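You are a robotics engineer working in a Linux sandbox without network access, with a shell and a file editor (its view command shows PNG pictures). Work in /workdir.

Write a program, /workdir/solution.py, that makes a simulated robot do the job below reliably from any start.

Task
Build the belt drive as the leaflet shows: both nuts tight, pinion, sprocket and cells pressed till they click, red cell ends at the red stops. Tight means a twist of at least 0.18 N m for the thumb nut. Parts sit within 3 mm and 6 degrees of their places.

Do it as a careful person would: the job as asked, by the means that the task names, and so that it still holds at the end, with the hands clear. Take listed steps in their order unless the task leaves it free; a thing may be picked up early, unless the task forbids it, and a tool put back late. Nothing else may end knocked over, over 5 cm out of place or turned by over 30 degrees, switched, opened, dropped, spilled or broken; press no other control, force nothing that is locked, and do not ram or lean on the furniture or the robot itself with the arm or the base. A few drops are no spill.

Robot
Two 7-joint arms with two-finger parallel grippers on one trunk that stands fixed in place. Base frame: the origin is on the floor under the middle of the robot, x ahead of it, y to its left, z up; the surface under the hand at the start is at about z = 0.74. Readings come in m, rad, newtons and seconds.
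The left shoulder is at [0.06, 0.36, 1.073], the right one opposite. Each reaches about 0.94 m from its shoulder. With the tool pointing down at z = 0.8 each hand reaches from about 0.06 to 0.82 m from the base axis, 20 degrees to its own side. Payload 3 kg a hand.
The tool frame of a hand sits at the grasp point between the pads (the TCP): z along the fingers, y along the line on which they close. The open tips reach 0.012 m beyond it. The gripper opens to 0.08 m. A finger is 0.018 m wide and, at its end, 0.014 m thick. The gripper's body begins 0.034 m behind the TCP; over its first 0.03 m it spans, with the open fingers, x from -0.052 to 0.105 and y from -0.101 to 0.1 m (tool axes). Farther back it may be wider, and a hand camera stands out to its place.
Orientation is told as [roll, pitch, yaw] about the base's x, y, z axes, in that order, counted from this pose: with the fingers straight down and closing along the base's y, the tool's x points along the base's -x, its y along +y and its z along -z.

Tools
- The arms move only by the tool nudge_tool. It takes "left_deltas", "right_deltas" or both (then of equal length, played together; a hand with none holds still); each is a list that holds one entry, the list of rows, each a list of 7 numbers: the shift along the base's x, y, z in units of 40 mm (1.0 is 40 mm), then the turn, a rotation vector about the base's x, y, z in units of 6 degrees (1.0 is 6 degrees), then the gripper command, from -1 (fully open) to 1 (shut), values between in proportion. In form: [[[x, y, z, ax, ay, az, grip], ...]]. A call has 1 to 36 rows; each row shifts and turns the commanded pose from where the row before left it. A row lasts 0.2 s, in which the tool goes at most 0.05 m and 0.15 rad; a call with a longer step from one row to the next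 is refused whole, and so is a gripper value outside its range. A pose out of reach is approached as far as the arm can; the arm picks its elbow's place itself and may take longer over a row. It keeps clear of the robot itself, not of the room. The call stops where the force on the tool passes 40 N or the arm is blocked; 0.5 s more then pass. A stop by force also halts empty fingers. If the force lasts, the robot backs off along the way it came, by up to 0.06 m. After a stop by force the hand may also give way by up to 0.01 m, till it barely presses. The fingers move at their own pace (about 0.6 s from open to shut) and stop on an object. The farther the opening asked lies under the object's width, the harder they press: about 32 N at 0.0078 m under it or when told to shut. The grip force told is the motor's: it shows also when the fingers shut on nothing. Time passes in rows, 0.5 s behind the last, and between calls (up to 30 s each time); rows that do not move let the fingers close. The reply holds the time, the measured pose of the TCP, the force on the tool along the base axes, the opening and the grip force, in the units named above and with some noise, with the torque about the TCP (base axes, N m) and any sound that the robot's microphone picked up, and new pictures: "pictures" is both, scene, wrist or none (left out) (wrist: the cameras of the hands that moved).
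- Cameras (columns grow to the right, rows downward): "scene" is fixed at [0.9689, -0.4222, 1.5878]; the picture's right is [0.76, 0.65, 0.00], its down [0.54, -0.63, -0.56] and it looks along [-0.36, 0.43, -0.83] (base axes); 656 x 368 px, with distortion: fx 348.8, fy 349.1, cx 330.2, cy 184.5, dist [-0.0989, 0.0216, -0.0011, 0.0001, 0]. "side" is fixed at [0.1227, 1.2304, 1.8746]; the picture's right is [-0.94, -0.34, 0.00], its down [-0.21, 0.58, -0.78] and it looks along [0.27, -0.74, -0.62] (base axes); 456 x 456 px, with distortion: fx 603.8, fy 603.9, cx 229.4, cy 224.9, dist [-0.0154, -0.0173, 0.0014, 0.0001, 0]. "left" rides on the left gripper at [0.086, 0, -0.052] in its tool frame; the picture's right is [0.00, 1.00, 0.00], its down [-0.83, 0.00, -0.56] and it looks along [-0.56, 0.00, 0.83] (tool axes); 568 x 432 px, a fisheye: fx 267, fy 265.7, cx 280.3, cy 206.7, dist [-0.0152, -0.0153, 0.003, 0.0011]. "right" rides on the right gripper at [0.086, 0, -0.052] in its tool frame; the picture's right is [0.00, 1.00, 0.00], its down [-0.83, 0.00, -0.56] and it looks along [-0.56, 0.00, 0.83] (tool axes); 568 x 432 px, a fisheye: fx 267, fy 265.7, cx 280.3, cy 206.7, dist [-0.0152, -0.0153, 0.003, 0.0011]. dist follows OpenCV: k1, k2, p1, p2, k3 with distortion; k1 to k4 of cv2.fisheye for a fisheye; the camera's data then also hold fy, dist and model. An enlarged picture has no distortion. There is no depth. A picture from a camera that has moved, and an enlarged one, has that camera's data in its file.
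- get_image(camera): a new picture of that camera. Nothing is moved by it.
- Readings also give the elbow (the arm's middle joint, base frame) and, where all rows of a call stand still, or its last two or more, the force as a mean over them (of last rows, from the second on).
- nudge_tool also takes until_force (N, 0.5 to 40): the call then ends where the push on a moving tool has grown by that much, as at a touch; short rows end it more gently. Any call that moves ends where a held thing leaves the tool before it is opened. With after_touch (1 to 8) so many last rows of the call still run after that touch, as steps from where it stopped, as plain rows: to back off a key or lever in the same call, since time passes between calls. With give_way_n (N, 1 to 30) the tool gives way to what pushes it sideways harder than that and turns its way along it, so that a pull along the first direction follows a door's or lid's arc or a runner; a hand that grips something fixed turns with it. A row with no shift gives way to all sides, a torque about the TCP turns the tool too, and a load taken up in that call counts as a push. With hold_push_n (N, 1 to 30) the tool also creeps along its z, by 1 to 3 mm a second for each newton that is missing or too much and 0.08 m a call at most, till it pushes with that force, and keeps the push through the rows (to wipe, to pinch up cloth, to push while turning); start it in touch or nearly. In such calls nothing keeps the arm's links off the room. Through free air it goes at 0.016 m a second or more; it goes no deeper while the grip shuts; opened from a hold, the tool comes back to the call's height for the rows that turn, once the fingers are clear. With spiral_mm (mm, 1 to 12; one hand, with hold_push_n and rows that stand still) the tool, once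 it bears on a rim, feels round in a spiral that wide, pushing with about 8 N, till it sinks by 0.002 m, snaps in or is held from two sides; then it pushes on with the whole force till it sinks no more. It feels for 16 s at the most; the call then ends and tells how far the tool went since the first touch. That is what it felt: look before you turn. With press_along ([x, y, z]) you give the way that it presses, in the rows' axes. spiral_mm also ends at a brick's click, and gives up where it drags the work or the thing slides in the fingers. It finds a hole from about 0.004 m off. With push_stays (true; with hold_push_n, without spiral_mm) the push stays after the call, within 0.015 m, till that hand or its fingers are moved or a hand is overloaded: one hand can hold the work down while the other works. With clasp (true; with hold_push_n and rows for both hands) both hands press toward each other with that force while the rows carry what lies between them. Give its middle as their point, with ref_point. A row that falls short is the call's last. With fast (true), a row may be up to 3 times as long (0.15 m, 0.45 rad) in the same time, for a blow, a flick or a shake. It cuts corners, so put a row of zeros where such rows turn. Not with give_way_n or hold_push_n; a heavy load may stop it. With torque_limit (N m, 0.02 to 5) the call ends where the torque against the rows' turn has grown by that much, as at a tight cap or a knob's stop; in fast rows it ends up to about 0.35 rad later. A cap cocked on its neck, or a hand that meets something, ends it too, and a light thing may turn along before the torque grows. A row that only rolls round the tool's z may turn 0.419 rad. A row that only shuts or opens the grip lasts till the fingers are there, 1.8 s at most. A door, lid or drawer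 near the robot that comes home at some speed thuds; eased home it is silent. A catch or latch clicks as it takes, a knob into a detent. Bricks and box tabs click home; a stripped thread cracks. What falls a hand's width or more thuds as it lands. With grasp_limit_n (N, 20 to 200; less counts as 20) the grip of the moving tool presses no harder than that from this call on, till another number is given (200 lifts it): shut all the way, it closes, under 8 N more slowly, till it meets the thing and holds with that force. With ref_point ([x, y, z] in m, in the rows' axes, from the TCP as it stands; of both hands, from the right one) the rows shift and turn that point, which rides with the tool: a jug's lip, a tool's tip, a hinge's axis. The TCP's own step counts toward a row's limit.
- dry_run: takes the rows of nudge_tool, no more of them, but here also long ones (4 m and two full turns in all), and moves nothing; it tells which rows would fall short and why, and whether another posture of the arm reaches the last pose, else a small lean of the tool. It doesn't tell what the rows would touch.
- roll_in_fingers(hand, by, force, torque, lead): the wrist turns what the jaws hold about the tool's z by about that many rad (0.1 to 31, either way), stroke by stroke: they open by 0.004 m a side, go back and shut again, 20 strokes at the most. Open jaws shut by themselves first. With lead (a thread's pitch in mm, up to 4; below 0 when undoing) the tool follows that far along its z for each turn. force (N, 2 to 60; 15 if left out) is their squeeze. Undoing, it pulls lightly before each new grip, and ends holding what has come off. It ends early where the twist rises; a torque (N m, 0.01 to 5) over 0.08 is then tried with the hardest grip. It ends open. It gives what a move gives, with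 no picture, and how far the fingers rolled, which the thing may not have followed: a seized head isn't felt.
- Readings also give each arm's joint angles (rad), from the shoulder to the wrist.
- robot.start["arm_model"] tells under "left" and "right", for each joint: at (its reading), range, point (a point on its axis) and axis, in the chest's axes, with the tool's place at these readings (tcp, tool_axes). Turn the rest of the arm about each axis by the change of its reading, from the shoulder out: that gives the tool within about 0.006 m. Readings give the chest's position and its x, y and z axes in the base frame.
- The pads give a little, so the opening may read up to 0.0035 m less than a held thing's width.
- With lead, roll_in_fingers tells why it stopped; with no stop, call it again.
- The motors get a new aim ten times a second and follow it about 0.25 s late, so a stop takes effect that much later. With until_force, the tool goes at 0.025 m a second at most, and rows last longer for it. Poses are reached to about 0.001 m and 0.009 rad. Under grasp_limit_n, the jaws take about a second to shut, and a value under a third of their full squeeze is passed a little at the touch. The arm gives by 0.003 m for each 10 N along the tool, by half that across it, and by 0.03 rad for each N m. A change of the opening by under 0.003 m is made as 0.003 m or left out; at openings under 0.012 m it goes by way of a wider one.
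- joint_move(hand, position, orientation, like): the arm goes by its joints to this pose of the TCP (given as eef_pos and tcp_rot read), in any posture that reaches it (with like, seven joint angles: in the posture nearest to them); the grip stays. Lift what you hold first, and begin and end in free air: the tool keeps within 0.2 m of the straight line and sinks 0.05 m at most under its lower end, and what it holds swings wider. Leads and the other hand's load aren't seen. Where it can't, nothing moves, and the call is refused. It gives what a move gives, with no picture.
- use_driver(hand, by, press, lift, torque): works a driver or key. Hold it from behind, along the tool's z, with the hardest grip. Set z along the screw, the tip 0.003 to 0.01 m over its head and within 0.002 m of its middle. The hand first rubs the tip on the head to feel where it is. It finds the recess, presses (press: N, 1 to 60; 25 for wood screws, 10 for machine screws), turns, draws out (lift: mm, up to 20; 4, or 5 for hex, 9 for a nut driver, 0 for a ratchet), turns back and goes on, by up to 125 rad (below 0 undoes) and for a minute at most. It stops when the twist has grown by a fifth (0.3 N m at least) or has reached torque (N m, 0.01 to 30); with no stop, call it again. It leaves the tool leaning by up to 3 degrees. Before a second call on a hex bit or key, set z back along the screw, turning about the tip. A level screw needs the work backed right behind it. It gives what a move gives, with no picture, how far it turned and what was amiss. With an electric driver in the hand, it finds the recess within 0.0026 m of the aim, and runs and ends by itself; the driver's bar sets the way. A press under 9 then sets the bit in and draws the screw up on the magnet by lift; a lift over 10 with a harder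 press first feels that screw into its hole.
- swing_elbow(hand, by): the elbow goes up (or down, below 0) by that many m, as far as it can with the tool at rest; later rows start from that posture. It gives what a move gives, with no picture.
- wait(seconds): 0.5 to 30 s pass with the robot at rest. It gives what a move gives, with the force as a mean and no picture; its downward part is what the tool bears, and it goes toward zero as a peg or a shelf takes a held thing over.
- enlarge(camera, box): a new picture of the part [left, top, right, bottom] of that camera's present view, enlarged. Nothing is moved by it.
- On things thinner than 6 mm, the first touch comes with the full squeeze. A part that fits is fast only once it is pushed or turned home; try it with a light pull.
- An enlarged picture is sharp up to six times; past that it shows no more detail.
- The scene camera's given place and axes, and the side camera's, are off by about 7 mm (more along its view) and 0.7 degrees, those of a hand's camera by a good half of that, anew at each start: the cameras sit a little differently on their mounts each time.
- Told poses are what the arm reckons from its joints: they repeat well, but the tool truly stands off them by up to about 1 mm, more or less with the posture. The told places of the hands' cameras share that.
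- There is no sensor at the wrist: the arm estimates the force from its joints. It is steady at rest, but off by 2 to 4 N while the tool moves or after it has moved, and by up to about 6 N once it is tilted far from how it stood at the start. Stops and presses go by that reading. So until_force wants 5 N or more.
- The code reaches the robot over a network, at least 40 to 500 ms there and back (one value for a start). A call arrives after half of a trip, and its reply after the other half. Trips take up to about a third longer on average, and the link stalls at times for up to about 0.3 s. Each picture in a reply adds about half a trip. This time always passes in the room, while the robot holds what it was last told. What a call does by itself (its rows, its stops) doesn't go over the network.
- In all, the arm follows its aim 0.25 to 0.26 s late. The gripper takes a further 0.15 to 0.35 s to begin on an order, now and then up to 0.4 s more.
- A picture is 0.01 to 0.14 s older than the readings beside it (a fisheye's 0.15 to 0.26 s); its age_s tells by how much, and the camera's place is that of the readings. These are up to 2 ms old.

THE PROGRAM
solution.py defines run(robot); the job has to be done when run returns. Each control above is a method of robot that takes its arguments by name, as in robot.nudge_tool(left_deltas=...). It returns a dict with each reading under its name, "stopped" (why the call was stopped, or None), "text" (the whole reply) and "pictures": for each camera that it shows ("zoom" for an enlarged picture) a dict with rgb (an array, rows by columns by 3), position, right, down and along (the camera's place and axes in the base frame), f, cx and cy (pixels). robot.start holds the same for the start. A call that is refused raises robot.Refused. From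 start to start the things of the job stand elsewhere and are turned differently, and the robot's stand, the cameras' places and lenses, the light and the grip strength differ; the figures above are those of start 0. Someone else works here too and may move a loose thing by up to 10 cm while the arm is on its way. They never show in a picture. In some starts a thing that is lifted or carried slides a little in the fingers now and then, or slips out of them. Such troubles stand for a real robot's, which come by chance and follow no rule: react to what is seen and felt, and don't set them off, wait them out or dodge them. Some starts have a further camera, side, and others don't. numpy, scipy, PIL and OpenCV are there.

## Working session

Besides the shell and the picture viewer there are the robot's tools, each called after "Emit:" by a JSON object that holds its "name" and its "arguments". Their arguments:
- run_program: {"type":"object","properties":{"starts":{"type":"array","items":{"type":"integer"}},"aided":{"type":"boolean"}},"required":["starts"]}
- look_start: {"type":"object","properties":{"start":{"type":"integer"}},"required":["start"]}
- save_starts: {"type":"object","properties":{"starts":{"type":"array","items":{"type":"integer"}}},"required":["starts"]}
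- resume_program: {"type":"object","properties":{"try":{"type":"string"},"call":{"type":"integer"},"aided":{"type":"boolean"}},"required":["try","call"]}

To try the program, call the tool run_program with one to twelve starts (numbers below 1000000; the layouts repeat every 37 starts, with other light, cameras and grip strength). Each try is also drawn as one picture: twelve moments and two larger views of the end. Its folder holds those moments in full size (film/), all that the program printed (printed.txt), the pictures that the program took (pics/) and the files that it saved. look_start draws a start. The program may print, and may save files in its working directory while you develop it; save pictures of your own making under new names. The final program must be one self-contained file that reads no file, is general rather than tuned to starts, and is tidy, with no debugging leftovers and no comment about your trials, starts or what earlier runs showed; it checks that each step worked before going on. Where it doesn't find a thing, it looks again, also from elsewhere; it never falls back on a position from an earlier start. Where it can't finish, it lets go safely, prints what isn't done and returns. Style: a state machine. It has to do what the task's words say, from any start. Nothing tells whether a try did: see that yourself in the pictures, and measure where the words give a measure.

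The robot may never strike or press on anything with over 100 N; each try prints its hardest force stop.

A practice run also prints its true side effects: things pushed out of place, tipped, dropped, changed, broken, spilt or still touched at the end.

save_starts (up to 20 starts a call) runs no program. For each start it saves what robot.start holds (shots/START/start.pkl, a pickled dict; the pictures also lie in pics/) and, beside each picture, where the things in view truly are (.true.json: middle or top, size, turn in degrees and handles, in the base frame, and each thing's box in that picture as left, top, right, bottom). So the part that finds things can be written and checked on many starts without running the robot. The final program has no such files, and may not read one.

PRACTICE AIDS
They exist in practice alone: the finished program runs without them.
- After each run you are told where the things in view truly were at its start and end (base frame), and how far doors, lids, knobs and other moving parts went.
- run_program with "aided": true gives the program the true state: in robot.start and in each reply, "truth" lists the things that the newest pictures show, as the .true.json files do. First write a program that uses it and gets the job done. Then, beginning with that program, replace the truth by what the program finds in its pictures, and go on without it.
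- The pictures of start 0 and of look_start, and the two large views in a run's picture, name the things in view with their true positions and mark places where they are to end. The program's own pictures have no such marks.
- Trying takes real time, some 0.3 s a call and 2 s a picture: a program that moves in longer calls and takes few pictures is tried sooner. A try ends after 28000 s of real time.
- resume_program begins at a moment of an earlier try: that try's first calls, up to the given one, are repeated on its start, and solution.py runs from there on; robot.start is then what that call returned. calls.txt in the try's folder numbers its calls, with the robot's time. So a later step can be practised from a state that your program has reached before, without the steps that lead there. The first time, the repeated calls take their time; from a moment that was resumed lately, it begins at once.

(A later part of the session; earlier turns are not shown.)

View /tmp/a.png

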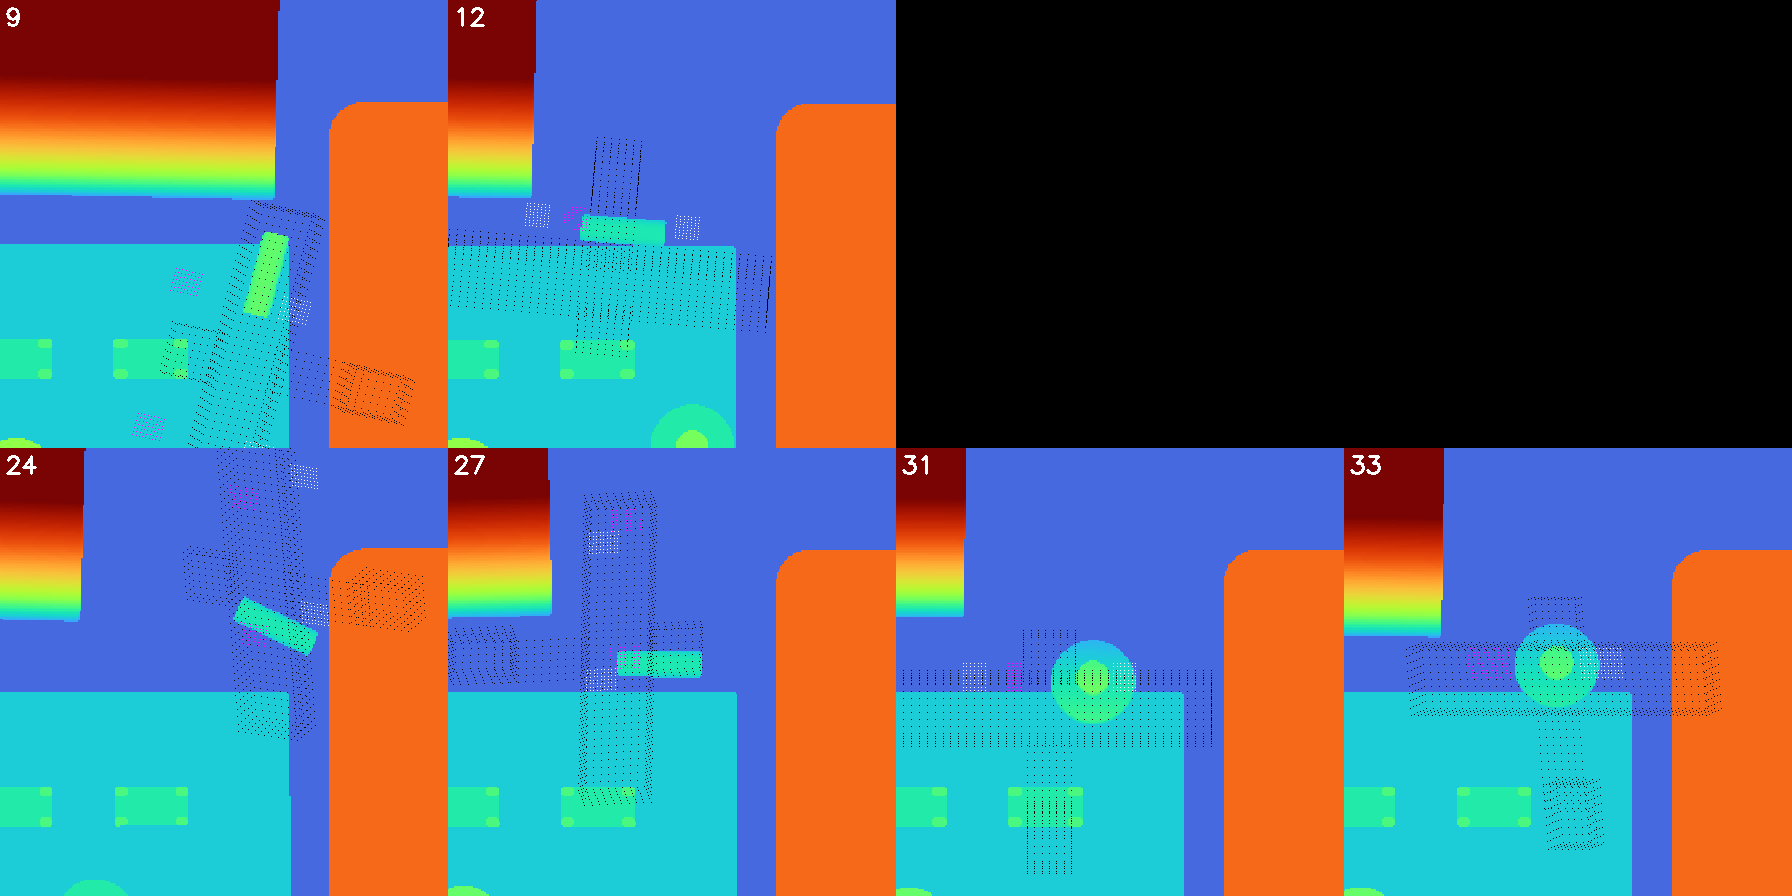

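```bash
cd /workdir; wc -l src/*; ls dev; ls runs | tail -20
```

```text
   20 src/00_head.py
  185 src/10_geometry.py
  204 src/20_kit.py
  138 src/30_camera.py
   91 src/40_fit.py
  149 src/45_search.py
  200 src/50_arm.py
   53 src/53_relief.py
  187 src/55_bench.py
  281 src/60_plan.py
   91 src/65_pilot.py
  369 src/70_job.py
 1968 total
__pycache__
bench.py
benches.pkl
build.py
calls.py
collect.py
core.py
data.py
dbg.py
dbg2.py
e1.py
e2.py
e3.py
e4.py
ed.py
exp1.py
full.py
kin.py
logs.py
meas.py
mk.sh
mont.py
ortho.py
parts_meas.py
plate_meas.py
rec.py
refurnish.py
replay.py
resurvey.py
smoke.py
surv.py
t_21.py
t_all.py
t_brute.py
t_cal.py
t_cal2.py
t_cal3.py
t_cal4.py
t_cand.py
t_col.py
t_d.py
t_f.py
t_f2.py
t_fix.py
t_i.py
t_leaf.py
t_leaf2.py
t_look.py
t_map.py
t_motor.py
t_odds.py
t_plan.py
t_push.py
t_search.py
t_sh.py
t_tight.py
truth.py
xl.py
020_start122
020_start123
020_start124
020_start125
020_start129
020_start131
020_start132
020_start133
021_start136
021_start137
021_start138
021_start140
021_start142
021_start144
021_start145
021_start147
022_start117
022_start121
022_start136
022_start137
```

```bash
cd /workdir; cat src/70_job.py
```

```text
# --------------------------------------------------------------------- the state machine

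# Places of the left hand, as x and y from the plate's middle, height, pitch and yaw in degrees.
SURVEY = [(-200, 200, 960, 0, 0), (-80, 340, 960, 0, 0), (60, 320, 950, 12, 0), (70, 150, 950, 12, 0), (-90, 100, 970, 0, 0)]
CALIBRATION = [(-90, 100, 970, 0, 0), (20, 60, 900, 0, -75), (-10, 0, 880, -20, 0), (20, 0, 920, 22, 0), (20, -60, 900, 0, 75)]
SECOND_SURVEY = [(-280, 60, 930, 0, 0), (-200, 330, 930, 0, 30), (20, 380, 930, 0, -40), (110, 230, 900, 25, 0),
                 (90, 40, 910, 25, 0), (-20, 60, 920, 0, -70), (-40, 0, 900, -15, 0)]
MOST_ATTEMPTS = 12
NUT_TORQUE, NUT_PITCH = 0.27, 1.0


def vantage(arm, origin, x, y, height, pitch, yaw):
    """A pose over a point; the right hand's is the mirror image of the left hand's."""
    return pose((origin[0] + x, origin[1] + arm.side * y, height), attitude_of(Y * pitch * DEG, arm.side * yaw * DEG))


class Job:
    """Each state is a method that gives the next one."""

    def __init__(self, robot):
        self.link = Link(robot)
        self.arms = [Arm(self.link, name) for name in ("left", "right")]
        self.bench = self.pilot = None
        self.steps = list(STEPS)
        self.start_step()

    def start_step(self):
        self.attempts, self.searches, self.spoiled = 0, 0, []
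        self.plan, self.last_seen, self.clicks_before = Plan(), None, self.link.clicks
        self.arm_error, self.was_level = np.zeros(3), True
        self.seat, self.target, self.lift = None, None, 0.0
        self.turned, self.tight = 0.0, False

    @property
    def step(self):
        return self.steps[0]

    @property
    def arm(self):
        return self.plan.arm

    @property
    def clicked(self):
        return self.link.clicks > self.clicks_before

    def run(self, state):
        while state:
            try:
                state = state()
            except Trouble as trouble:
                print(f"Trouble in '{state.__name__}': {trouble}.")
                state = None if state == self.finish else self.again(self.recover)

    def again(self, state):
        """Counts a further attempt at the present step."""
        self.attempts += 1
        return state if self.attempts <= MOST_ATTEMPTS else self.finish

    # Finding things

    def find_plate(self):
        for place in ((560, 170, 1020), (620, 230, 1100), (470, 200, 1080)):
            views = []
            for arm in self.arms:
                arm.move(vantage(arm, (0, 0), *place, 0, 0))
                views.append(arm.look())
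            plate = rough_plate(views)
            if plate is not None:
                self.bench = Bench(plate)
                self.pilot = Pilot(self.arms, self.bench)
                return self.survey
        print("The work board is not to be seen.")
        return self.finish

    def survey(self):
        """Calibrates both cameras on the plate, and finds the furniture and the parts."""
        bench, plates, views = self.bench, [], {}
        for arm in self.arms:
            origin = bench.plate[:3, 3]
            views[arm] = self.pilot.wide_views(arm, [vantage(arm, origin, *place) for place in SURVEY])
            vantages = [arm.within_reach(vantage(arm, origin, *place)) for place in CALIBRATION]
            fit = calibrate(arm.camera, bench.plate, self.pilot.close_views(arm, vantages, Thing(PLATE, bench.plate).points))
            bench.plate = fit.pose
            bench.learn_colour(arm.camera, views[arm])
            plates.append(fit.pose)
        difference = inverse(plates[0]) @ plates[1]
        if np.linalg.norm(difference[:3, 3]) > 4:
            raise Trouble("the two cameras disagree about the plate")
        bench.plate = plates[0] @ pose(difference[:3, 3] / 2, turn(rotation_vector(difference[:3, :3]) / 2))
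        bench.find_furniture([view for arm in self.arms for view in views[arm][1:3]])
        bench.find_parts([view for arm in self.arms for view in views[arm]])
        bench.surveyed = True
        return self.choose_part

    def search_for_part(self):
        """Looks round the place where the part was last seen, and after that all over the bench."""
        bench, self.searches = self.bench, self.searches + 1
        if self.searches > 4:
            print(f"The {self.step.kind.name} is not to be found.")
            return self.finish
        if self.last_seen is not None:
            spot, self.last_seen = self.last_seen, None
            arm = self.arm or self.arms[0]
            arm.asked_opening = FULL_OPENING
            places = ((-40, 0, 930, 0, 0), (30, 80, 900, 12, 0), (30, -80, 900, 12, 0))
            views = self.pilot.wide_views(arm, [vantage(arm, spot, *place) for place in places])
        else:
            views, places = [], SURVEY if self.searches % 2 else SECOND_SURVEY
            for arm in self.arms:
                arm.asked_opening = FULL_OPENING
                views += self.pilot.wide_views(arm, [vantage(arm, bench.plate[:3, 3], *place) for place in places])
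            bench.parts = [part for part in bench.parts if part.fitted]
        bench.find_parts(views, on_plate=True)
        return self.choose_part

    def lose(self, part):
        self.last_seen = part.middle
        if part in self.bench.parts:
            self.bench.parts.remove(part)
        return self.search_for_part

    # Picking up

    def choose_part(self):
        if not self.steps:
            return self.finish
        parts = [part for part in self.bench.parts if part.kind is self.step.kind and not part.fitted]
        if not parts:
            return self.search_for_part
        plan = plan_for(self.arms, self.bench, parts, self.step, self.spoiled)
        if plan.arm is None:
            print(f"There seems to be no way to take the {self.step.kind.name}.")
            return self.lose(plan.part)
        self.plan = plan
        return self.inspect

    def inspect(self):
        """Measures the part from just above its grasp, and plans anew."""
        arm, part = self.arm, self.plan.part
        arm.asked_opening = FULL_OPENING
        pairs = self.pilot.parallel_vantages(arm, backed_off(self.plan.pick, 30)) + self.pilot.crossed_vantages(arm, part)
        sighting = self.bench.find_again(part, self.pilot.clearest_views(arm, pairs, part))
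        if not convincing(part.kind, sighting):
            print(f"The {part.kind.name} is no longer where it was.")
            return self.lose(part)
        self.arm_error, self.searches = -self.bench.put_down(part, sighting.pose), 0
        plan = plan_for([arm], self.bench, [part], self.step, self.spoiled)
        if plan.cost > self.plan.cost + 4 or not near(plan.pick, self.plan.pick, 30, 30 * DEG):
            return self.again(self.choose_part)
        self.plan = plan
        return self.pick_up if plan.drag is None else self.drag

    def drag(self):
        """Draws a cramped part out into the open."""
        arm, part, start = self.arm, self.plan.part, shifted(self.plan.pick, self.arm_error)
        self.spoiled.append(self.plan.pick)
        arm.set_fingers(1)
        if not self.pilot.approach(arm, shifted(start, 15 * Z), shifted(start, 2 * Z)):
            arm.push_down(8, shifted(arm.pose, self.plan.drag))
        arm.move(shifted(arm.pose, 15 * Z), pace=5)
        part.pose = shifted(part.pose, (arm.pose[:3, 3] - start[:3, 3]) * (0.7, 0.7, 0))
        return self.again(self.lose(part))

    def pick_up(self):
        arm, part, grasp = self.arm, self.plan.part, self.plan.grasp
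        pick = shifted(self.plan.pick, self.arm_error)
        arm.set_fingers(grasp.opening)
        if self.pilot.approach(arm, backed_off(pick), pick) and arm.miss(pick) > 2.5:
            raise Trouble(f"the hand touched something on its way to the {part.kind.name}")
        if arm.miss(pick) > 0.8:
            arm.move(pick, tolerance=0.8, pace=5)
        arm.set_fingers(0)
        if not grasp.fits(arm.opening):
            raise Trouble(f"the fingers closed to {arm.opening:.1f} mm on the {part.kind.name}")
        miss = (inverse(arm.pose) @ pick)[:3, 3] * (1, 0, 1)
        if arm.feel_towards(shifted(arm.pose, 12 * Z)) and arm.feel_towards(shifted(arm.pose, 5 * Z)):
            raise Trouble(f"the {part.kind.name} does not lift")
        self.bench.parts.remove(part)
        arm.load = Part(part.shape, shifted(inverse(grasp.tool), miss), part.kind)
        self.was_level = not grasp.skew and min(abs(abs(part.pose[2, 2]) - level) for level in (0, 1)) < 1e-6
        return self.aim

    def held_grasp(self):
        """The grasp as it now is."""
        grasp, load = self.plan.grasp, self.arm.load
        if not grasp.fits(self.arm.opening):
            raise Trouble(f"the {load.kind.name} has left the fingers")
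        lean = angle_between(load.pose[:3, 2], -Z) / DEG if math.isfinite(grasp.lean) else math.inf
        return Grasp(inverse(load.pose), grasp.width, lean)

    def set_down(self):
        """Puts the part on a free spot, to take it anew."""
        arm, grasp, relief = self.arm, self.held_grasp(), self.bench.relief()
        choice = choose_stage(arm, relief, arm.load.kind, free_spots(arm, self.bench, relief), grasp)
        if choice.tool is None:
            raise Trouble(f"there is no way to set the {arm.load.kind.name} down")
        if not self.pilot.approach(arm, shifted(choice.tool, 6 * Z)):
            arm.feel_towards(shifted(choice.tool, (choice.lift - 1) * Z), pace=1.5)
        part = Part(arm.load.shape, arm.pose @ arm.load.pose, arm.load.kind)
        self.let_go()
        if part.pose[2, 2] > 0.7:
            part.pose = turned_about(part.middle, swing(part.pose[:3, 2], Z)) @ part.pose
        part.pose = shifted(part.pose, (self.bench.floor(part.middle) - part.points[:, 2].min()) * Z)
        self.bench.parts.append(part)
        return self.again(self.choose_part)

    def let_go(self):
        """Opens the fingers a little and backs off."""
        arm = self.arm
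        arm.load = None
        arm.set_fingers(max(arm.opening, self.plan.grasp.width + SPARE_OPENING))
        arm.move(backed_off(arm.pose), pace=8)

    # Fitting

    def aim(self):
        """Measures the part in the hand, and its seat from just above it."""
        arm, step, bench, load = self.arm, self.step, self.bench, self.arm.load
        seat = bench.plate @ step.seat
        choice = choose_seat(arm, self.bench.relief(), step, seat, self.held_grasp())
        if choice.tool is None:
            return self.set_down
        around = apply(seat, step.kind.shape.points)
        around = np.vstack([around + offset for offset in (step.guide * Z, 25 * X, -25 * X, 25 * Y, -25 * Y)])
        views, close_ups = [], []
        for place in self.pilot.parallel_vantages(arm, shifted(choice.tool, (step.guide - step.rest + 12) * Z))[0]:
            views += self.pilot.close_views(arm, [place], around)
            close_ups.append(arm.look_closely(apply(arm.pose, load.points), border=8))
        load.pose = find_in_hand(load.kind, load.pose, close_ups, self.was_level).pose
        choice = choose_seat(arm, self.bench.relief(), step, seat, self.held_grasp())
        if choice.tool is None:
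            return self.set_down
        self.seat = bench.measure_seat(step, views)
        self.target, self.lift = self.seat @ inverse(seat) @ choice.tool, choice.lift
        return self.insert

    def insert(self):
        """Threads the part on, feeling round for the way in if it stops short."""
        arm, step = self.arm, self.step
        entry, goal = shifted(self.target, (step.guide - step.rest + 4) * Z), shifted(self.target, self.lift * Z)
        self.clicks_before = self.link.clicks
        if not self.pilot.approach(arm, entry):
            arm.move(entry, tolerance=0.3, pace=5)
            threaded = shifted(entry, -min(9, entry[2, 3] - goal[2, 3]) * Z)
            if not arm.feel_towards(threaded, pace=1.2):
                arm.feel_towards(shifted(goal, -0.7 * Z), pace=3)
        self.held_grasp()
        if arm.pose[2, 3] > goal[2, 3] + 2.5:
            arm.push_down(10, spiral_mm=3)
        if arm.pose[2, 3] > goal[2, 3] + 2.5 and not self.clicked:
            raise Trouble(f"the {step.kind.name} does not go on")
        return self.tighten if step.kind is NUT else self.release

    def release(self):
        if self.step.carrier and not self.clicked:
            self.arm.push_down(20)
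        self.let_go()
        return self.press if self.step.clicks and not self.clicked else self.verify

    def press(self):
        """Presses the part home with the fingertips."""
        arm, part = self.arm, Thing(self.step.kind.shape, shifted(self.seat, self.step.rest * Z))
        top = np.array([*part.middle[:2], part.points[:, 2].max()])
        tools = pose(top + (12 - self.step.rest) * Z, self.bench.plate[:3, :3]) @ SPINS @ pose(rotation=POINTING_DOWN)
        if self.step.kind is CELL:
            tools = tools[::len(tools) // 2]
        choice = choose(arm, self.bench.relief(), tools, Grasp(None, 0, 0))
        if choice.tool is None:
            raise Trouble(f"there is no way to press the {self.step.kind.name}")
        touch = shifted(choice.tool, self.step.rest * Z)
        self.pilot.travel(arm, self.pilot.hover(arm, shifted(arm.pose, 15 * Z)))
        arm.set_fingers(4)
        self.pilot.approach(arm, shifted(touch, 12 * Z), shifted(touch, 2 * Z))
        for force in (20, 28):
            if not self.clicked:
                arm.push_down(force)
        arm.move(shifted(arm.pose, 20 * Z), pace=8)
        return self.verify

    def tighten(self):
        """Runs the nut down its stud, setting the hand right again after every few turns."""
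        arm, home = self.arm, shifted(self.target, -(self.step.rest + 1) * Z)
        for _ in range(10):
            text = self.link.call("roll_in_fingers", hand=arm.name, by=15, lead=NUT_PITCH, torque=NUT_TORQUE)["text"]
            self.turned += float(re.search(r"fingers rolled: (-?[\d.]+)", text)[1])
            if "stopped:" in text:
                break
            arm.load, arm.asked_opening = None, arm.opening
            left = max(0, self.step.rest - self.turned / math.tau * NUT_PITCH)
            arm.move(pose(home[:3, 3] + left * Z, swing(arm.pose[:3, 2], home[:3, 2]) @ arm.pose[:3, :3]), tolerance=0.8, pace=5)
        self.tight = "torque asked for" in text
        self.let_go()
        return self.verify

    def regrip(self):
        """Goes back to a nut that is on its stud but not yet tight."""
        self.arm.set_fingers(self.plan.grasp.width + SPARE_OPENING)
        if self.pilot.approach(self.arm, shifted(self.target, 20 * Z), self.target):
            raise Trouble("the hand touched something on its way to the nut")
        return self.tighten

    def verify(self):
        """Checks in pictures that the part sits on its seat."""
        arm, step = self.arm, self.step
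        self.pilot.travel(arm, self.pilot.hover(arm, shifted(arm.pose, 12 * Z)))
        arm.asked_opening = FULL_OPENING
        part = Part(step.kind.shape, self.bench.plate @ step.seat, step.kind)
        views = self.pilot.clearest_views(arm, self.pilot.crossed_vantages(arm, part), part)
        sighting = self.bench.find_on_seat(step, self.seat, views)
        miss = apply(sighting.pose, part.shape.middle) - apply(self.seat, part.shape.middle)
        in_line = sighting.score > 0.3 and math.hypot(*miss[:2]) < 2.5 and angle_between(
            sighting.pose[:3, 2], self.seat[:3, 2]) < 5 * DEG
        if in_line and step.kind is NUT and (miss[2] > 2.5 or not self.tight):
            print("The nut is not yet tight.")
            return self.again(self.regrip)
        if in_line and miss[2] < 2.5:
            print(f"Done: {step.title}.")
            part.fitted = True
            self.bench.parts.append(part)
            self.steps.pop(0)
            self.start_step()
            return self.choose_part
        print(f"The {step.kind.name} is not on its seat.")
        if not convincing(step.kind, sighting):
            return self.again(self.lose(part))
        self.bench.put_down(part, sighting.pose)
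        return self.again(self.choose_part)

    # When things go wrong

    def recover(self):
        """Gets the hand clear, and goes on with what it holds or else looks for the part."""
        if self.bench is None or not self.bench.surveyed:
            self.park_both()
            return self.find_plate
        arm = self.arm
        if arm is None:
            return self.choose_part
        if arm.load and self.plan.grasp.fits(arm.opening):
            self.pilot.fly(arm, self.pilot.hover(arm, shifted(arm.pose, 10 * Z)))
            return self.aim if self.attempts % 3 else self.set_down
        if arm.load:
            lost = Thing(arm.load.shape, arm.pose @ arm.load.pose)
            self.let_go()
            return self.lose(lost)
        self.spoiled.append(self.plan.pick)
        self.let_go()
        self.pilot.park(arm)
        return self.choose_part

    def finish(self):
        """Lets go of anything still held, takes the hands away, and tells what is left undone."""
        for step in self.steps:
            print(f"Not done: {step.title}.")
        if self.arm and self.arm.load:
            with contextlib.suppress(Trouble):
                self.set_down()
        self.park_both()
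        return None

    def park_both(self):
        for arm in self.arms if self.pilot else ():
            with contextlib.suppress(Trouble):
                self.pilot.park(arm)


def run(robot):
    job = Job(robot)
    job.run(job.find_plate)
```

```bash
cd /workdir; cat src/60_plan.py src/65_pilot.py
```

```text
# ------------------------------------------------------------------------------ planning

SPARE_OPENING, BACK_OFF = 8, 20
STAGING_COST, PUSHING_COST = 12, 20
SPINS = np.array([pose(rotation=turn(Z * angle * DEG)) for angle in np.arange(0, 360, 7.5)])


@dataclass(frozen=True, eq=False)
class Grasp:
    """The tool's pose in the part's frame, the width between the pads, and the lean in degrees.

    The lean is infinite for a part that is held by its ends.  With a skew, the closing pads
    first turn the lying part by that much about the vertical.
    """
    tool: np.ndarray
    width: float
    lean: float
    cost: float = 0.0
    skew: float = 0.0

    @property
    def opening(self):
        if math.isinf(self.lean):
            return self.width + SPARE_OPENING + 2 * bool(self.skew)
        return (self.width + 18 * abs(math.sin(self.skew))) / math.cos(self.skew) + SPARE_OPENING

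    def fits(self, opening):
        """Whether shut fingers stand as far apart as they do on the part."""
        return -4 < opening - self.width < 3


def pinch(contact, attitude):
    return pose(contact, attitude @ POINTING_DOWN) @ pose(-PAD_CENTRE * Z)


def dip(lean, room):
    """How far leaning fingers are drawn back, so that their corners clear what lies under them."""
    return max(0.0, (12 - PAD_CENTRE) * abs(math.cos(lean * DEG)) + 9 * abs(math.sin(lean * DEG)) - room + 1.5)


def bridge_grasps():
    for y, yaw, lean, roll in itertools.product((0, 47, -47, 88, -88), (90, -90), range(-50, 51, 10), (0, 6, -6)):
        attitude = turn(Y * roll * DEG) @ turn(Z * yaw * DEG) @ turn(Y * lean * DEG)
        contact = (0, y, BRIDGE.heights[0] + dip(lean, 7))
        yield Grasp(pinch(contact, attitude), BRIDGE.width, lean, (y / 70) ** 2 + abs(roll) / 4)


def standing_grasps(kind, upright):
    most = 30 if kind.disc else 170
    for (rank, height), lean, back in itertools.product(enumerate(kind.heights), range(-most, most + 1, 10), (0, 3.5)):
        if upright or kind.reversible:
            contact = height + max(back, dip(lean, height - kind.disc))
        else:
            contact = height - max(back, dip(lean, kind.length - height))
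        yield Grasp(pinch(contact * Z, turn(Y * lean * DEG)), kind.width, lean, 0.5 * rank + 2 * back)


def lying_grasps(kind):
    slender = kind.length > 2 * kind.width
    skews = (0, 20, -20, 32, -32, 40, -40, 48, -48) if slender else (0,)
    leans = (*range(-170, 171, 10), 45, -45, 135, -135)
    for (rank, height), lean, back, skew in itertools.product(enumerate(kind.heights), leans, (0, 2.5), skews):
        if not (skew and (back or abs(height - kind.length / 2) > 1)):
            contact = (np.sign(lean) * max(back, dip(lean - 90, kind.width / 2)), 0, height)
            cost = 0.5 * rank + back + abs(skew) / 8
            yield Grasp(pinch(contact, turn(Y * lean * DEG)), kind.width, lean, cost, skew * DEG)
    if slender:
        slants = ((0, 0), (4, 0), (-4, 0), (0, 14), (0, -14), (0, 26), (0, -26))
        for back, (aside, skew), yaw in itertools.product((3, 6), slants, (90, -90)):
            tool = pinch((back, aside, kind.length / 2), turn(Y * 90 * DEG) @ turn(Z * yaw * DEG))
            yield Grasp(tool, kind.length, math.inf, (back + abs(aside)) / 2 + abs(skew) / 6, skew * DEG)


def grasps(kind, place):
    if kind is BRIDGE:
        return bridge_grasps()
    return standing_grasps(kind, place[2, 2] > 0) if abs(place[2, 2]) > 0.75 else lying_grasps(kind)


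def same_places(kind, place, flips=False):
    """All frames in which a part looks as it does at this place, the first with its y level."""
    if kind is BRIDGE:
        return place[None]
    up = place[2, :3]
    frames = place @ pose(rotation=turn(Z * math.atan2(up[1], up[0]) * (abs(up[2]) < 0.9999))) @ SPINS
    if flips and kind.reversible:
        return np.concatenate([frames, frames @ pose(kind.length * Z, turn(X * math.pi))])
    return frames


def backed_off(tools, distance=BACK_OFF):
    return tools @ pose(-distance * Z)


def near(tools, tool, distance, angle):
    return ((np.linalg.norm(tools[..., :3, 3] - tool[:3, 3], axis=-1) < distance)
            & ((tools[..., :3, :3] * tool[:3, :3]).sum((-1, -2)) > 1 + 2 * math.cos(angle)))


def reluctance(tools, here, spoiled):
    """A hand prefers poses near its present one, and avoids those at which something went wrong."""
    return 1.0 * ~near(tools, here, 110, 10 * DEG) + sum(8.0 * near(tools, tool, 8, 20 * DEG) for tool in spoiled)


@dataclass
class Choice:
    """A pose of the tool, how far above it the hand has to stop, and what it costs."""
    tool: np.ndarray = None
    lift: float = 0.0
    cost: float = math.inf


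def choose(arm, relief, tools, grasp, costs=0.0, drop=0.0):
    """The best of some tool poses at which the fingers can close or open on a part, and back off."""
    def needed_lift(some, berth):
        return np.max([np.zeros(len(some)), -relief.clearance(some, grasp.opening, berth),
                       -relief.clearance(some, grasp.width, berth),
                       -relief.clearance(backed_off(some), grasp.opening, berth)], axis=0)

    costs = costs + arm.strain(tools)
    order = np.argsort(costs)[:np.isfinite(costs).sum()]
    order = order[relief.gaps(tools[order], finger_points(round(grasp.opening)), TIGHT[0]) > -drop]
    best = Choice()
    for batch in map(list, itertools.batched(order, 8)):
        if costs[batch[0]] >= best.cost:
            break
        for berth, extra in ((TIGHT, 5.0), (FAIR, 1.5), (ROOMY, 0.0)):
            lift = needed_lift(tools[batch], berth)
            cost = np.where(lift > drop, np.inf, costs[batch] + extra + lift / 30)
            index = cost.argmin()
            if cost[index] < best.cost:
                best = Choice(tools[batch[index]], float(lift[index]), float(cost[index]))
            if np.isinf(cost[index]):
                break
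    return best


def choose_seat(arm, relief, step, seat, grasp):
    """How the hand can bring a part that it holds like this to its seat."""
    if abs(grasp.lean) > step.lean + 2:
        return Choice()
    tools = same_places(step.kind, shifted(seat, step.rest * Z)) @ grasp.tool
    costs = 1.0 * ~near(tools, arm.pose, math.inf, 5 * DEG) if arm.load else 0.0
    return choose(arm, relief, tools, replace(grasp, skew=0), costs, step.drop)


def free_spots(arm, bench, relief):
    """A few clear, flat spots near the arm for setting a part down."""
    spots = apply(bench.plate, grid(np.arange(-240, 80, 20), arm.side * np.arange(0, 330, 20), [0]).reshape(-1, 3))
    spots[:, 2] = bench.floor(spots)
    spots = spots[np.argsort(np.linalg.norm(spots - apply(bench.plate, (-110, 170 * arm.side, 0)), axis=1))]
    disc, chosen = np.c_[28 * sunflower(60), np.zeros(60)], []
    for spot in spots:
        clear = relief.gaps(pose(spot)[None], disc, 12)[0] > -1 and np.ptp(bench.floor(spot + 1.4 * disc)) < 1
        if clear and all(np.linalg.norm(spot - other) > 70 for other in chosen):
            chosen.append(spot)
    return chosen[:3]


def choose_stage(arm, relief, kind, spots, grasp):
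    """How the hand can set a part down to take it anew: so that it will right itself, or else lying."""
    tilts = [] if kind is CELL else [(0, 0)]
    if kind not in (CELL, BRIDGE):
        tipping = math.atan2(kind.shape.solids[0].radius, kind.length / 2)
        tilts += [(share * tipping, 4 * abs(share)) for share in (0.3, -0.3, 0.55, -0.55)]
    if kind is not BRIDGE:
        tilts += [(side * 90 * DEG, 3 if kind is CELL else 3 + STAGING_COST) for side in (-1, 1)]
    places, costs = [], []
    for spot, (tilt, cost) in itertools.product(spots, tilts):
        offsets = (kind.shape.points - kind.shape.middle) @ turn(Y * tilt).T
        place = pose(-offsets[:, 2].min() * Z, turn(Y * tilt)) @ pose(-kind.shape.middle)
        places.append(pose(spot) @ SPINS[::3] @ place)
        costs += [cost] * len(SPINS[::3])
    if not places:
        return Choice()
    tools = np.concatenate(places) @ grasp.tool
    return choose(arm, relief, tools, replace(grasp, skew=0), np.array(costs), drop=1.0)


@dataclass
class Plan:
    part: Part = None
    arm: Arm = None
    grasp: Grasp = None
    pick: np.ndarray = None
    cost: float = math.inf
    push: np.ndarray = None


def plan_pick(arms, bench, part, step, spoiled=()):
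    """The best way to pick a part up: for its seat if that can be done, else for setting it down anew."""
    relief, frames, best = bench.relief(but=part), same_places(part.kind, part.pose, flips=True), Plan(part)
    for arm in arms:
        spots, here = free_spots(arm, bench, relief), arm.pose
        far_side = 1.5 * (arm.side * apply(inverse(bench.plate), part.middle)[1] < -20)
        for grasp in sorted(grasps(part.kind, part.pose), key=lambda grasp: grasp.cost + abs(grasp.lean) / 100):
            if grasp.cost + far_side >= best.cost:
                continue
            tools = turned_about(part.middle, turn(Z * grasp.skew)) @ frames @ grasp.tool
            costs = grasp.cost + far_side + reluctance(tools, here, spoiled)
            if (costs + arm.strain(tools)).min() >= best.cost:
                continue
            pick = choose(arm, relief, tools, grasp, costs)
            if pick.cost >= best.cost:
                continue
            cost = pick.cost + choose_seat(arm, relief, step, bench.plate @ step.seat, grasp).cost
            if pick.cost + STAGING_COST < min(cost, best.cost):
                cost = min(cost, pick.cost + STAGING_COST + choose_stage(arm, relief, part.kind, spots, grasp).cost)
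            if cost < best.cost:
                best = Plan(part, arm, grasp, pick.tool, cost)
    return best


@functools.cache
def pushing_poses(opening):
    """Poses of the hand with the toe of a finger, or of both if shut, at the origin, to push along x; and their costs."""
    tools, costs, tips = [], [], finger_points(opening)
    for yaw, lean, roll in itertools.product(range(0, 360, 15), range(-40, 41, 10), range(-24, 25, 6)):
        attitude = turn(Z * yaw * DEG) @ turn(X * roll * DEG) @ turn(Y * lean * DEG) @ POINTING_DOWN
        for pusher in (tips[tips[:, 1] > 0], tips[tips[:, 1] < 0]) if opening else (tips,):
            points = pusher @ attitude.T
            toe = points[points[:, 2] < points[:, 2].min() + 6]
            tools.append(pose(-np.array([toe[:, 0].max(), toe[:, 1].mean(), toe[:, 2].min()]), attitude))
            costs.append(3 * abs(math.sin(2 * yaw * DEG)) + 8 * max(0, -attitude[0, 2]) + 40 / (np.ptp(toe[:, 1]) + 1))
    return np.array(tools), np.array(costs)


def pushes(arm, part, reliefs, way, spoiled):
    """The ways in which a finger can come down behind a part to push it: cost, tool, opening, and room to rise."""
    everything, _, alone = reliefs
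    frame = pose((*part.middle[:2], part.points[:, 2].min() + 1), turn(Z * math.atan2(way[1], way[0])))
    breadth = np.ptp(apply(inverse(frame), part.points)[:, 1])
    asides = (0, 16, -16) if breadth > 35 and abs(part.pose[2, 2]) < 0.5 else (0,)
    for opening, aside, behind in itertools.product((0, FULL_OPENING), asides, (12, 22, 32)):
        poses, costs = pushing_poses(opening)
        tools = frame @ pose((-behind, aside, 0)) @ poses
        costs = costs + arm.strain(tools) + behind / 20 + abs(aside) / 8
        possible = (costs < 30) & (everything.gaps(tools, BODY_POINTS[::50], FAIR[1]) > -12)
        tools, costs = tools[possible], costs[possible]
        tools[:, 2, 3] += 1 - everything.clearance(tools, opening, FAIR)
        bites = -alone.gaps(pose(behind * way) @ tools, finger_points(opening), 1)
        costs += np.maximum(10 - bites, 0) + reluctance(tools, arm.pose, spoiled)
        yield from ((cost, tool, opening) for cost, tool in zip(costs[bites > 5], tools[bites > 5]))


def plan_push(arms, bench, part, step, spoiled):
    """The best way to push a cramped part to where it can be taken, or at least toward the plate."""
    reliefs = bench.relief(), bench.relief(but=part), Relief([part], -math.inf)
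    start, core, best = part.pose, 0.75 * part.shape.points + 0.25 * part.shape.middle, Plan(part)
    heading = math.atan2(start[1, 2], start[0, 2]) * (abs(start[2, 2]) < 0.5)
    for eighth, arm in itertools.product(range(8), arms):
        way = turn(Z * (heading + eighth * 45 * DEG)) @ X
        options = sorted(pushes(arm, part, reliefs, way, spoiled), key=lambda option: option[0])
        for distance in (15, 35, 65):
            strokes = np.array([pose(shift * way) for shift in ticks(5, distance + 5, 5)])
            if reliefs[1].gaps(strokes[:-1] @ start, core, 1).min() < -1.5:
                break
            while options and (np.isinf(arm.strain(strokes[-1] @ options[0][1]))
                               or reliefs[1].clearance(strokes @ options[0][1], options[0][2], FAIR).min() < 0):
                options.pop(0)
            if not options:
                break
            cost, tool, opening = options[0]
            cost = PUSHING_COST + cost / 2 - unit(bench.plate[:3, 3] - part.middle) @ way * distance / 30
            if cost < best.cost:
                end = strokes[-2] @ start
                part.pose = shifted(end, -max(0, reliefs[1].gaps(end[None], part.shape.points, 1)[0]) * Z)
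                cost, part.pose = cost + min(plan_pick(arms, bench, part, step).cost, 50) / 3, start
            if cost < best.cost:
                best = Plan(part, arm, Grasp(None, opening, 0), tool, cost, strokes[-1, :3, 3])
    return best


def plan_for(arms, bench, parts, step, spoiled):
    """The best plan for any of some parts."""
    plans = [plan_pick(arms, bench, part, step, spoiled) for part in parts]
    if min(plan.cost for plan in plans) > PUSHING_COST + 5:
        plans += [plan_push(arms, bench, part, step, spoiled) for part in parts]
    return min(plans, key=lambda plan: plan.cost)


class Pilot:
    """Takes the hands over the bench without touching anything."""

    def __init__(self, arms, bench):
        self.arms, self.bench = arms, bench

    def headroom(self, arm, tools):
        """How far the hand and its load could sink from the worst of some poses."""
        relief, tools = self.bench.relief(), np.array(tools)
        gaps = [relief.clearance(tools, opening, ROOMY) for opening in ticks(*sorted((arm.opening, arm.asked_opening)), 30)]
        if arm.load:
            gaps.append(relief.gaps(tools @ arm.load.pose, arm.load.shape.points, ROOMY[0]))
        return np.min(gaps)

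    def hover(self, arm, tool):
        """The pose, raised till the hand and its load are well clear of everything."""
        return shifted(tool, max(0, 5 - self.headroom(arm, [tool])) * Z)

    def fly(self, arm, goal, tolerance=2.0):
        """Up, across and down to a pose in free air."""
        def raised(tool, level):
            return shifted(tool, max(0, level - tool[2, 3]) * Z)

        start = arm.pose
        level = min(start[2, 3], goal[2, 3])
        if not near(start, goal, 90, 20 * DEG):
            level = max(level, self.bench.plate[2, 3] + 80)
        across = [shifted(tool, (level - tool[2, 3]) * Z) for tool in arm.route([goal], pace=15)]
        level += max(0, 4 - self.headroom(arm, across))
        corners = [raised(tool, level) for tool in (start, goal) if tool[2, 3] < level - 0.5]
        arm.move(*corners, goal, tolerance=tolerance)

    def park(self, arm):
        """Takes a hand out of the way, to a place high above the board's end."""
        home = pose((680, self.bench.plate[1, 3] + 430 * arm.side, 1000), POINTING_DOWN)
        if arm.miss(home) > 30:
            self.fly(arm, home, tolerance=20)
        if arm.twist > 0.4:
            arm.straighten(home[:3, 3])

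    def travel(self, arm, goal, tolerance=2.0):
        for other in self.arms:
            if other is not arm or arm.twist > 1.8:
                self.park(other)
        self.fly(arm, goal, tolerance)

    def approach(self, arm, *goals):
        """Comes down on the first goal from above and feels its way on; tells whether it touched something."""
        self.travel(arm, self.hover(arm, goals[0]), tolerance=0.8)
        return arm.feel_towards(*goals)

    def parallel_vantages(self, arm, tool):
        """Pairs of poses with the same attitude to measure from: one off to a side, and one at the pose given."""
        def awkwardness(option):
            return option[2, 3] / 20 + min(arm.strain(option), 50)

        sideways, main = unit(tool[:3, 1] * (1, 1, 0)), self.hover(arm, tool)
        options = [self.hover(arm, arm.within_reach(shifted(tool, 20 * Z + side * 55 * sideways))) for side in (-1, 1)]
        return [[option, main] for option in sorted(options, key=awkwardness)]

    def crossed_vantages(self, arm, thing):
        """Pairs of upright poses over a thing that are a quarter turn apart, the least turn from here first."""
        over = pose((*thing.middle[:2], thing.points[:, 2].max() + 30))
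        tools = [self.hover(arm, arm.within_reach(tool)) for tool in over @ SPINS[::6] @ pose(rotation=POINTING_DOWN)]
        pairs = [sorted((tool, tools[index - 2]), key=arm.turn_to) for index, tool in enumerate(tools)]
        return sorted(pairs, key=lambda pair: arm.turn_to(pair[1]))

    def clearest_views(self, arm, pairs, thing):
        """Close pictures of a thing from that pair of poses which shows it best, an earlier pair for choice."""
        def flaw(tool):
            seen = arm.view_from(tool).sees(thing.points, self.bench.screens(but=thing)).mean()
            return max(0.0, 0.95 - seen) + min(arm.strain(tool), 100) / 100

        flaws = [0.02 * rank + sum(map(flaw, pair)) for rank, pair in enumerate(pairs)]
        return self.close_views(arm, pairs[np.argmin(flaws)], thing.points)

    def close_views(self, arm, vantages, points):
        views = []
        for vantage in vantages:
            self.travel(arm, vantage)
            views.append(arm.look_closely(points))
        return views

    def wide_views(self, arm, vantages):
        views = []
        for vantage in vantages:
            self.travel(arm, self.hover(arm, arm.within_reach(vantage)), tolerance=8)
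            views.append(arm.look())
        return views
```

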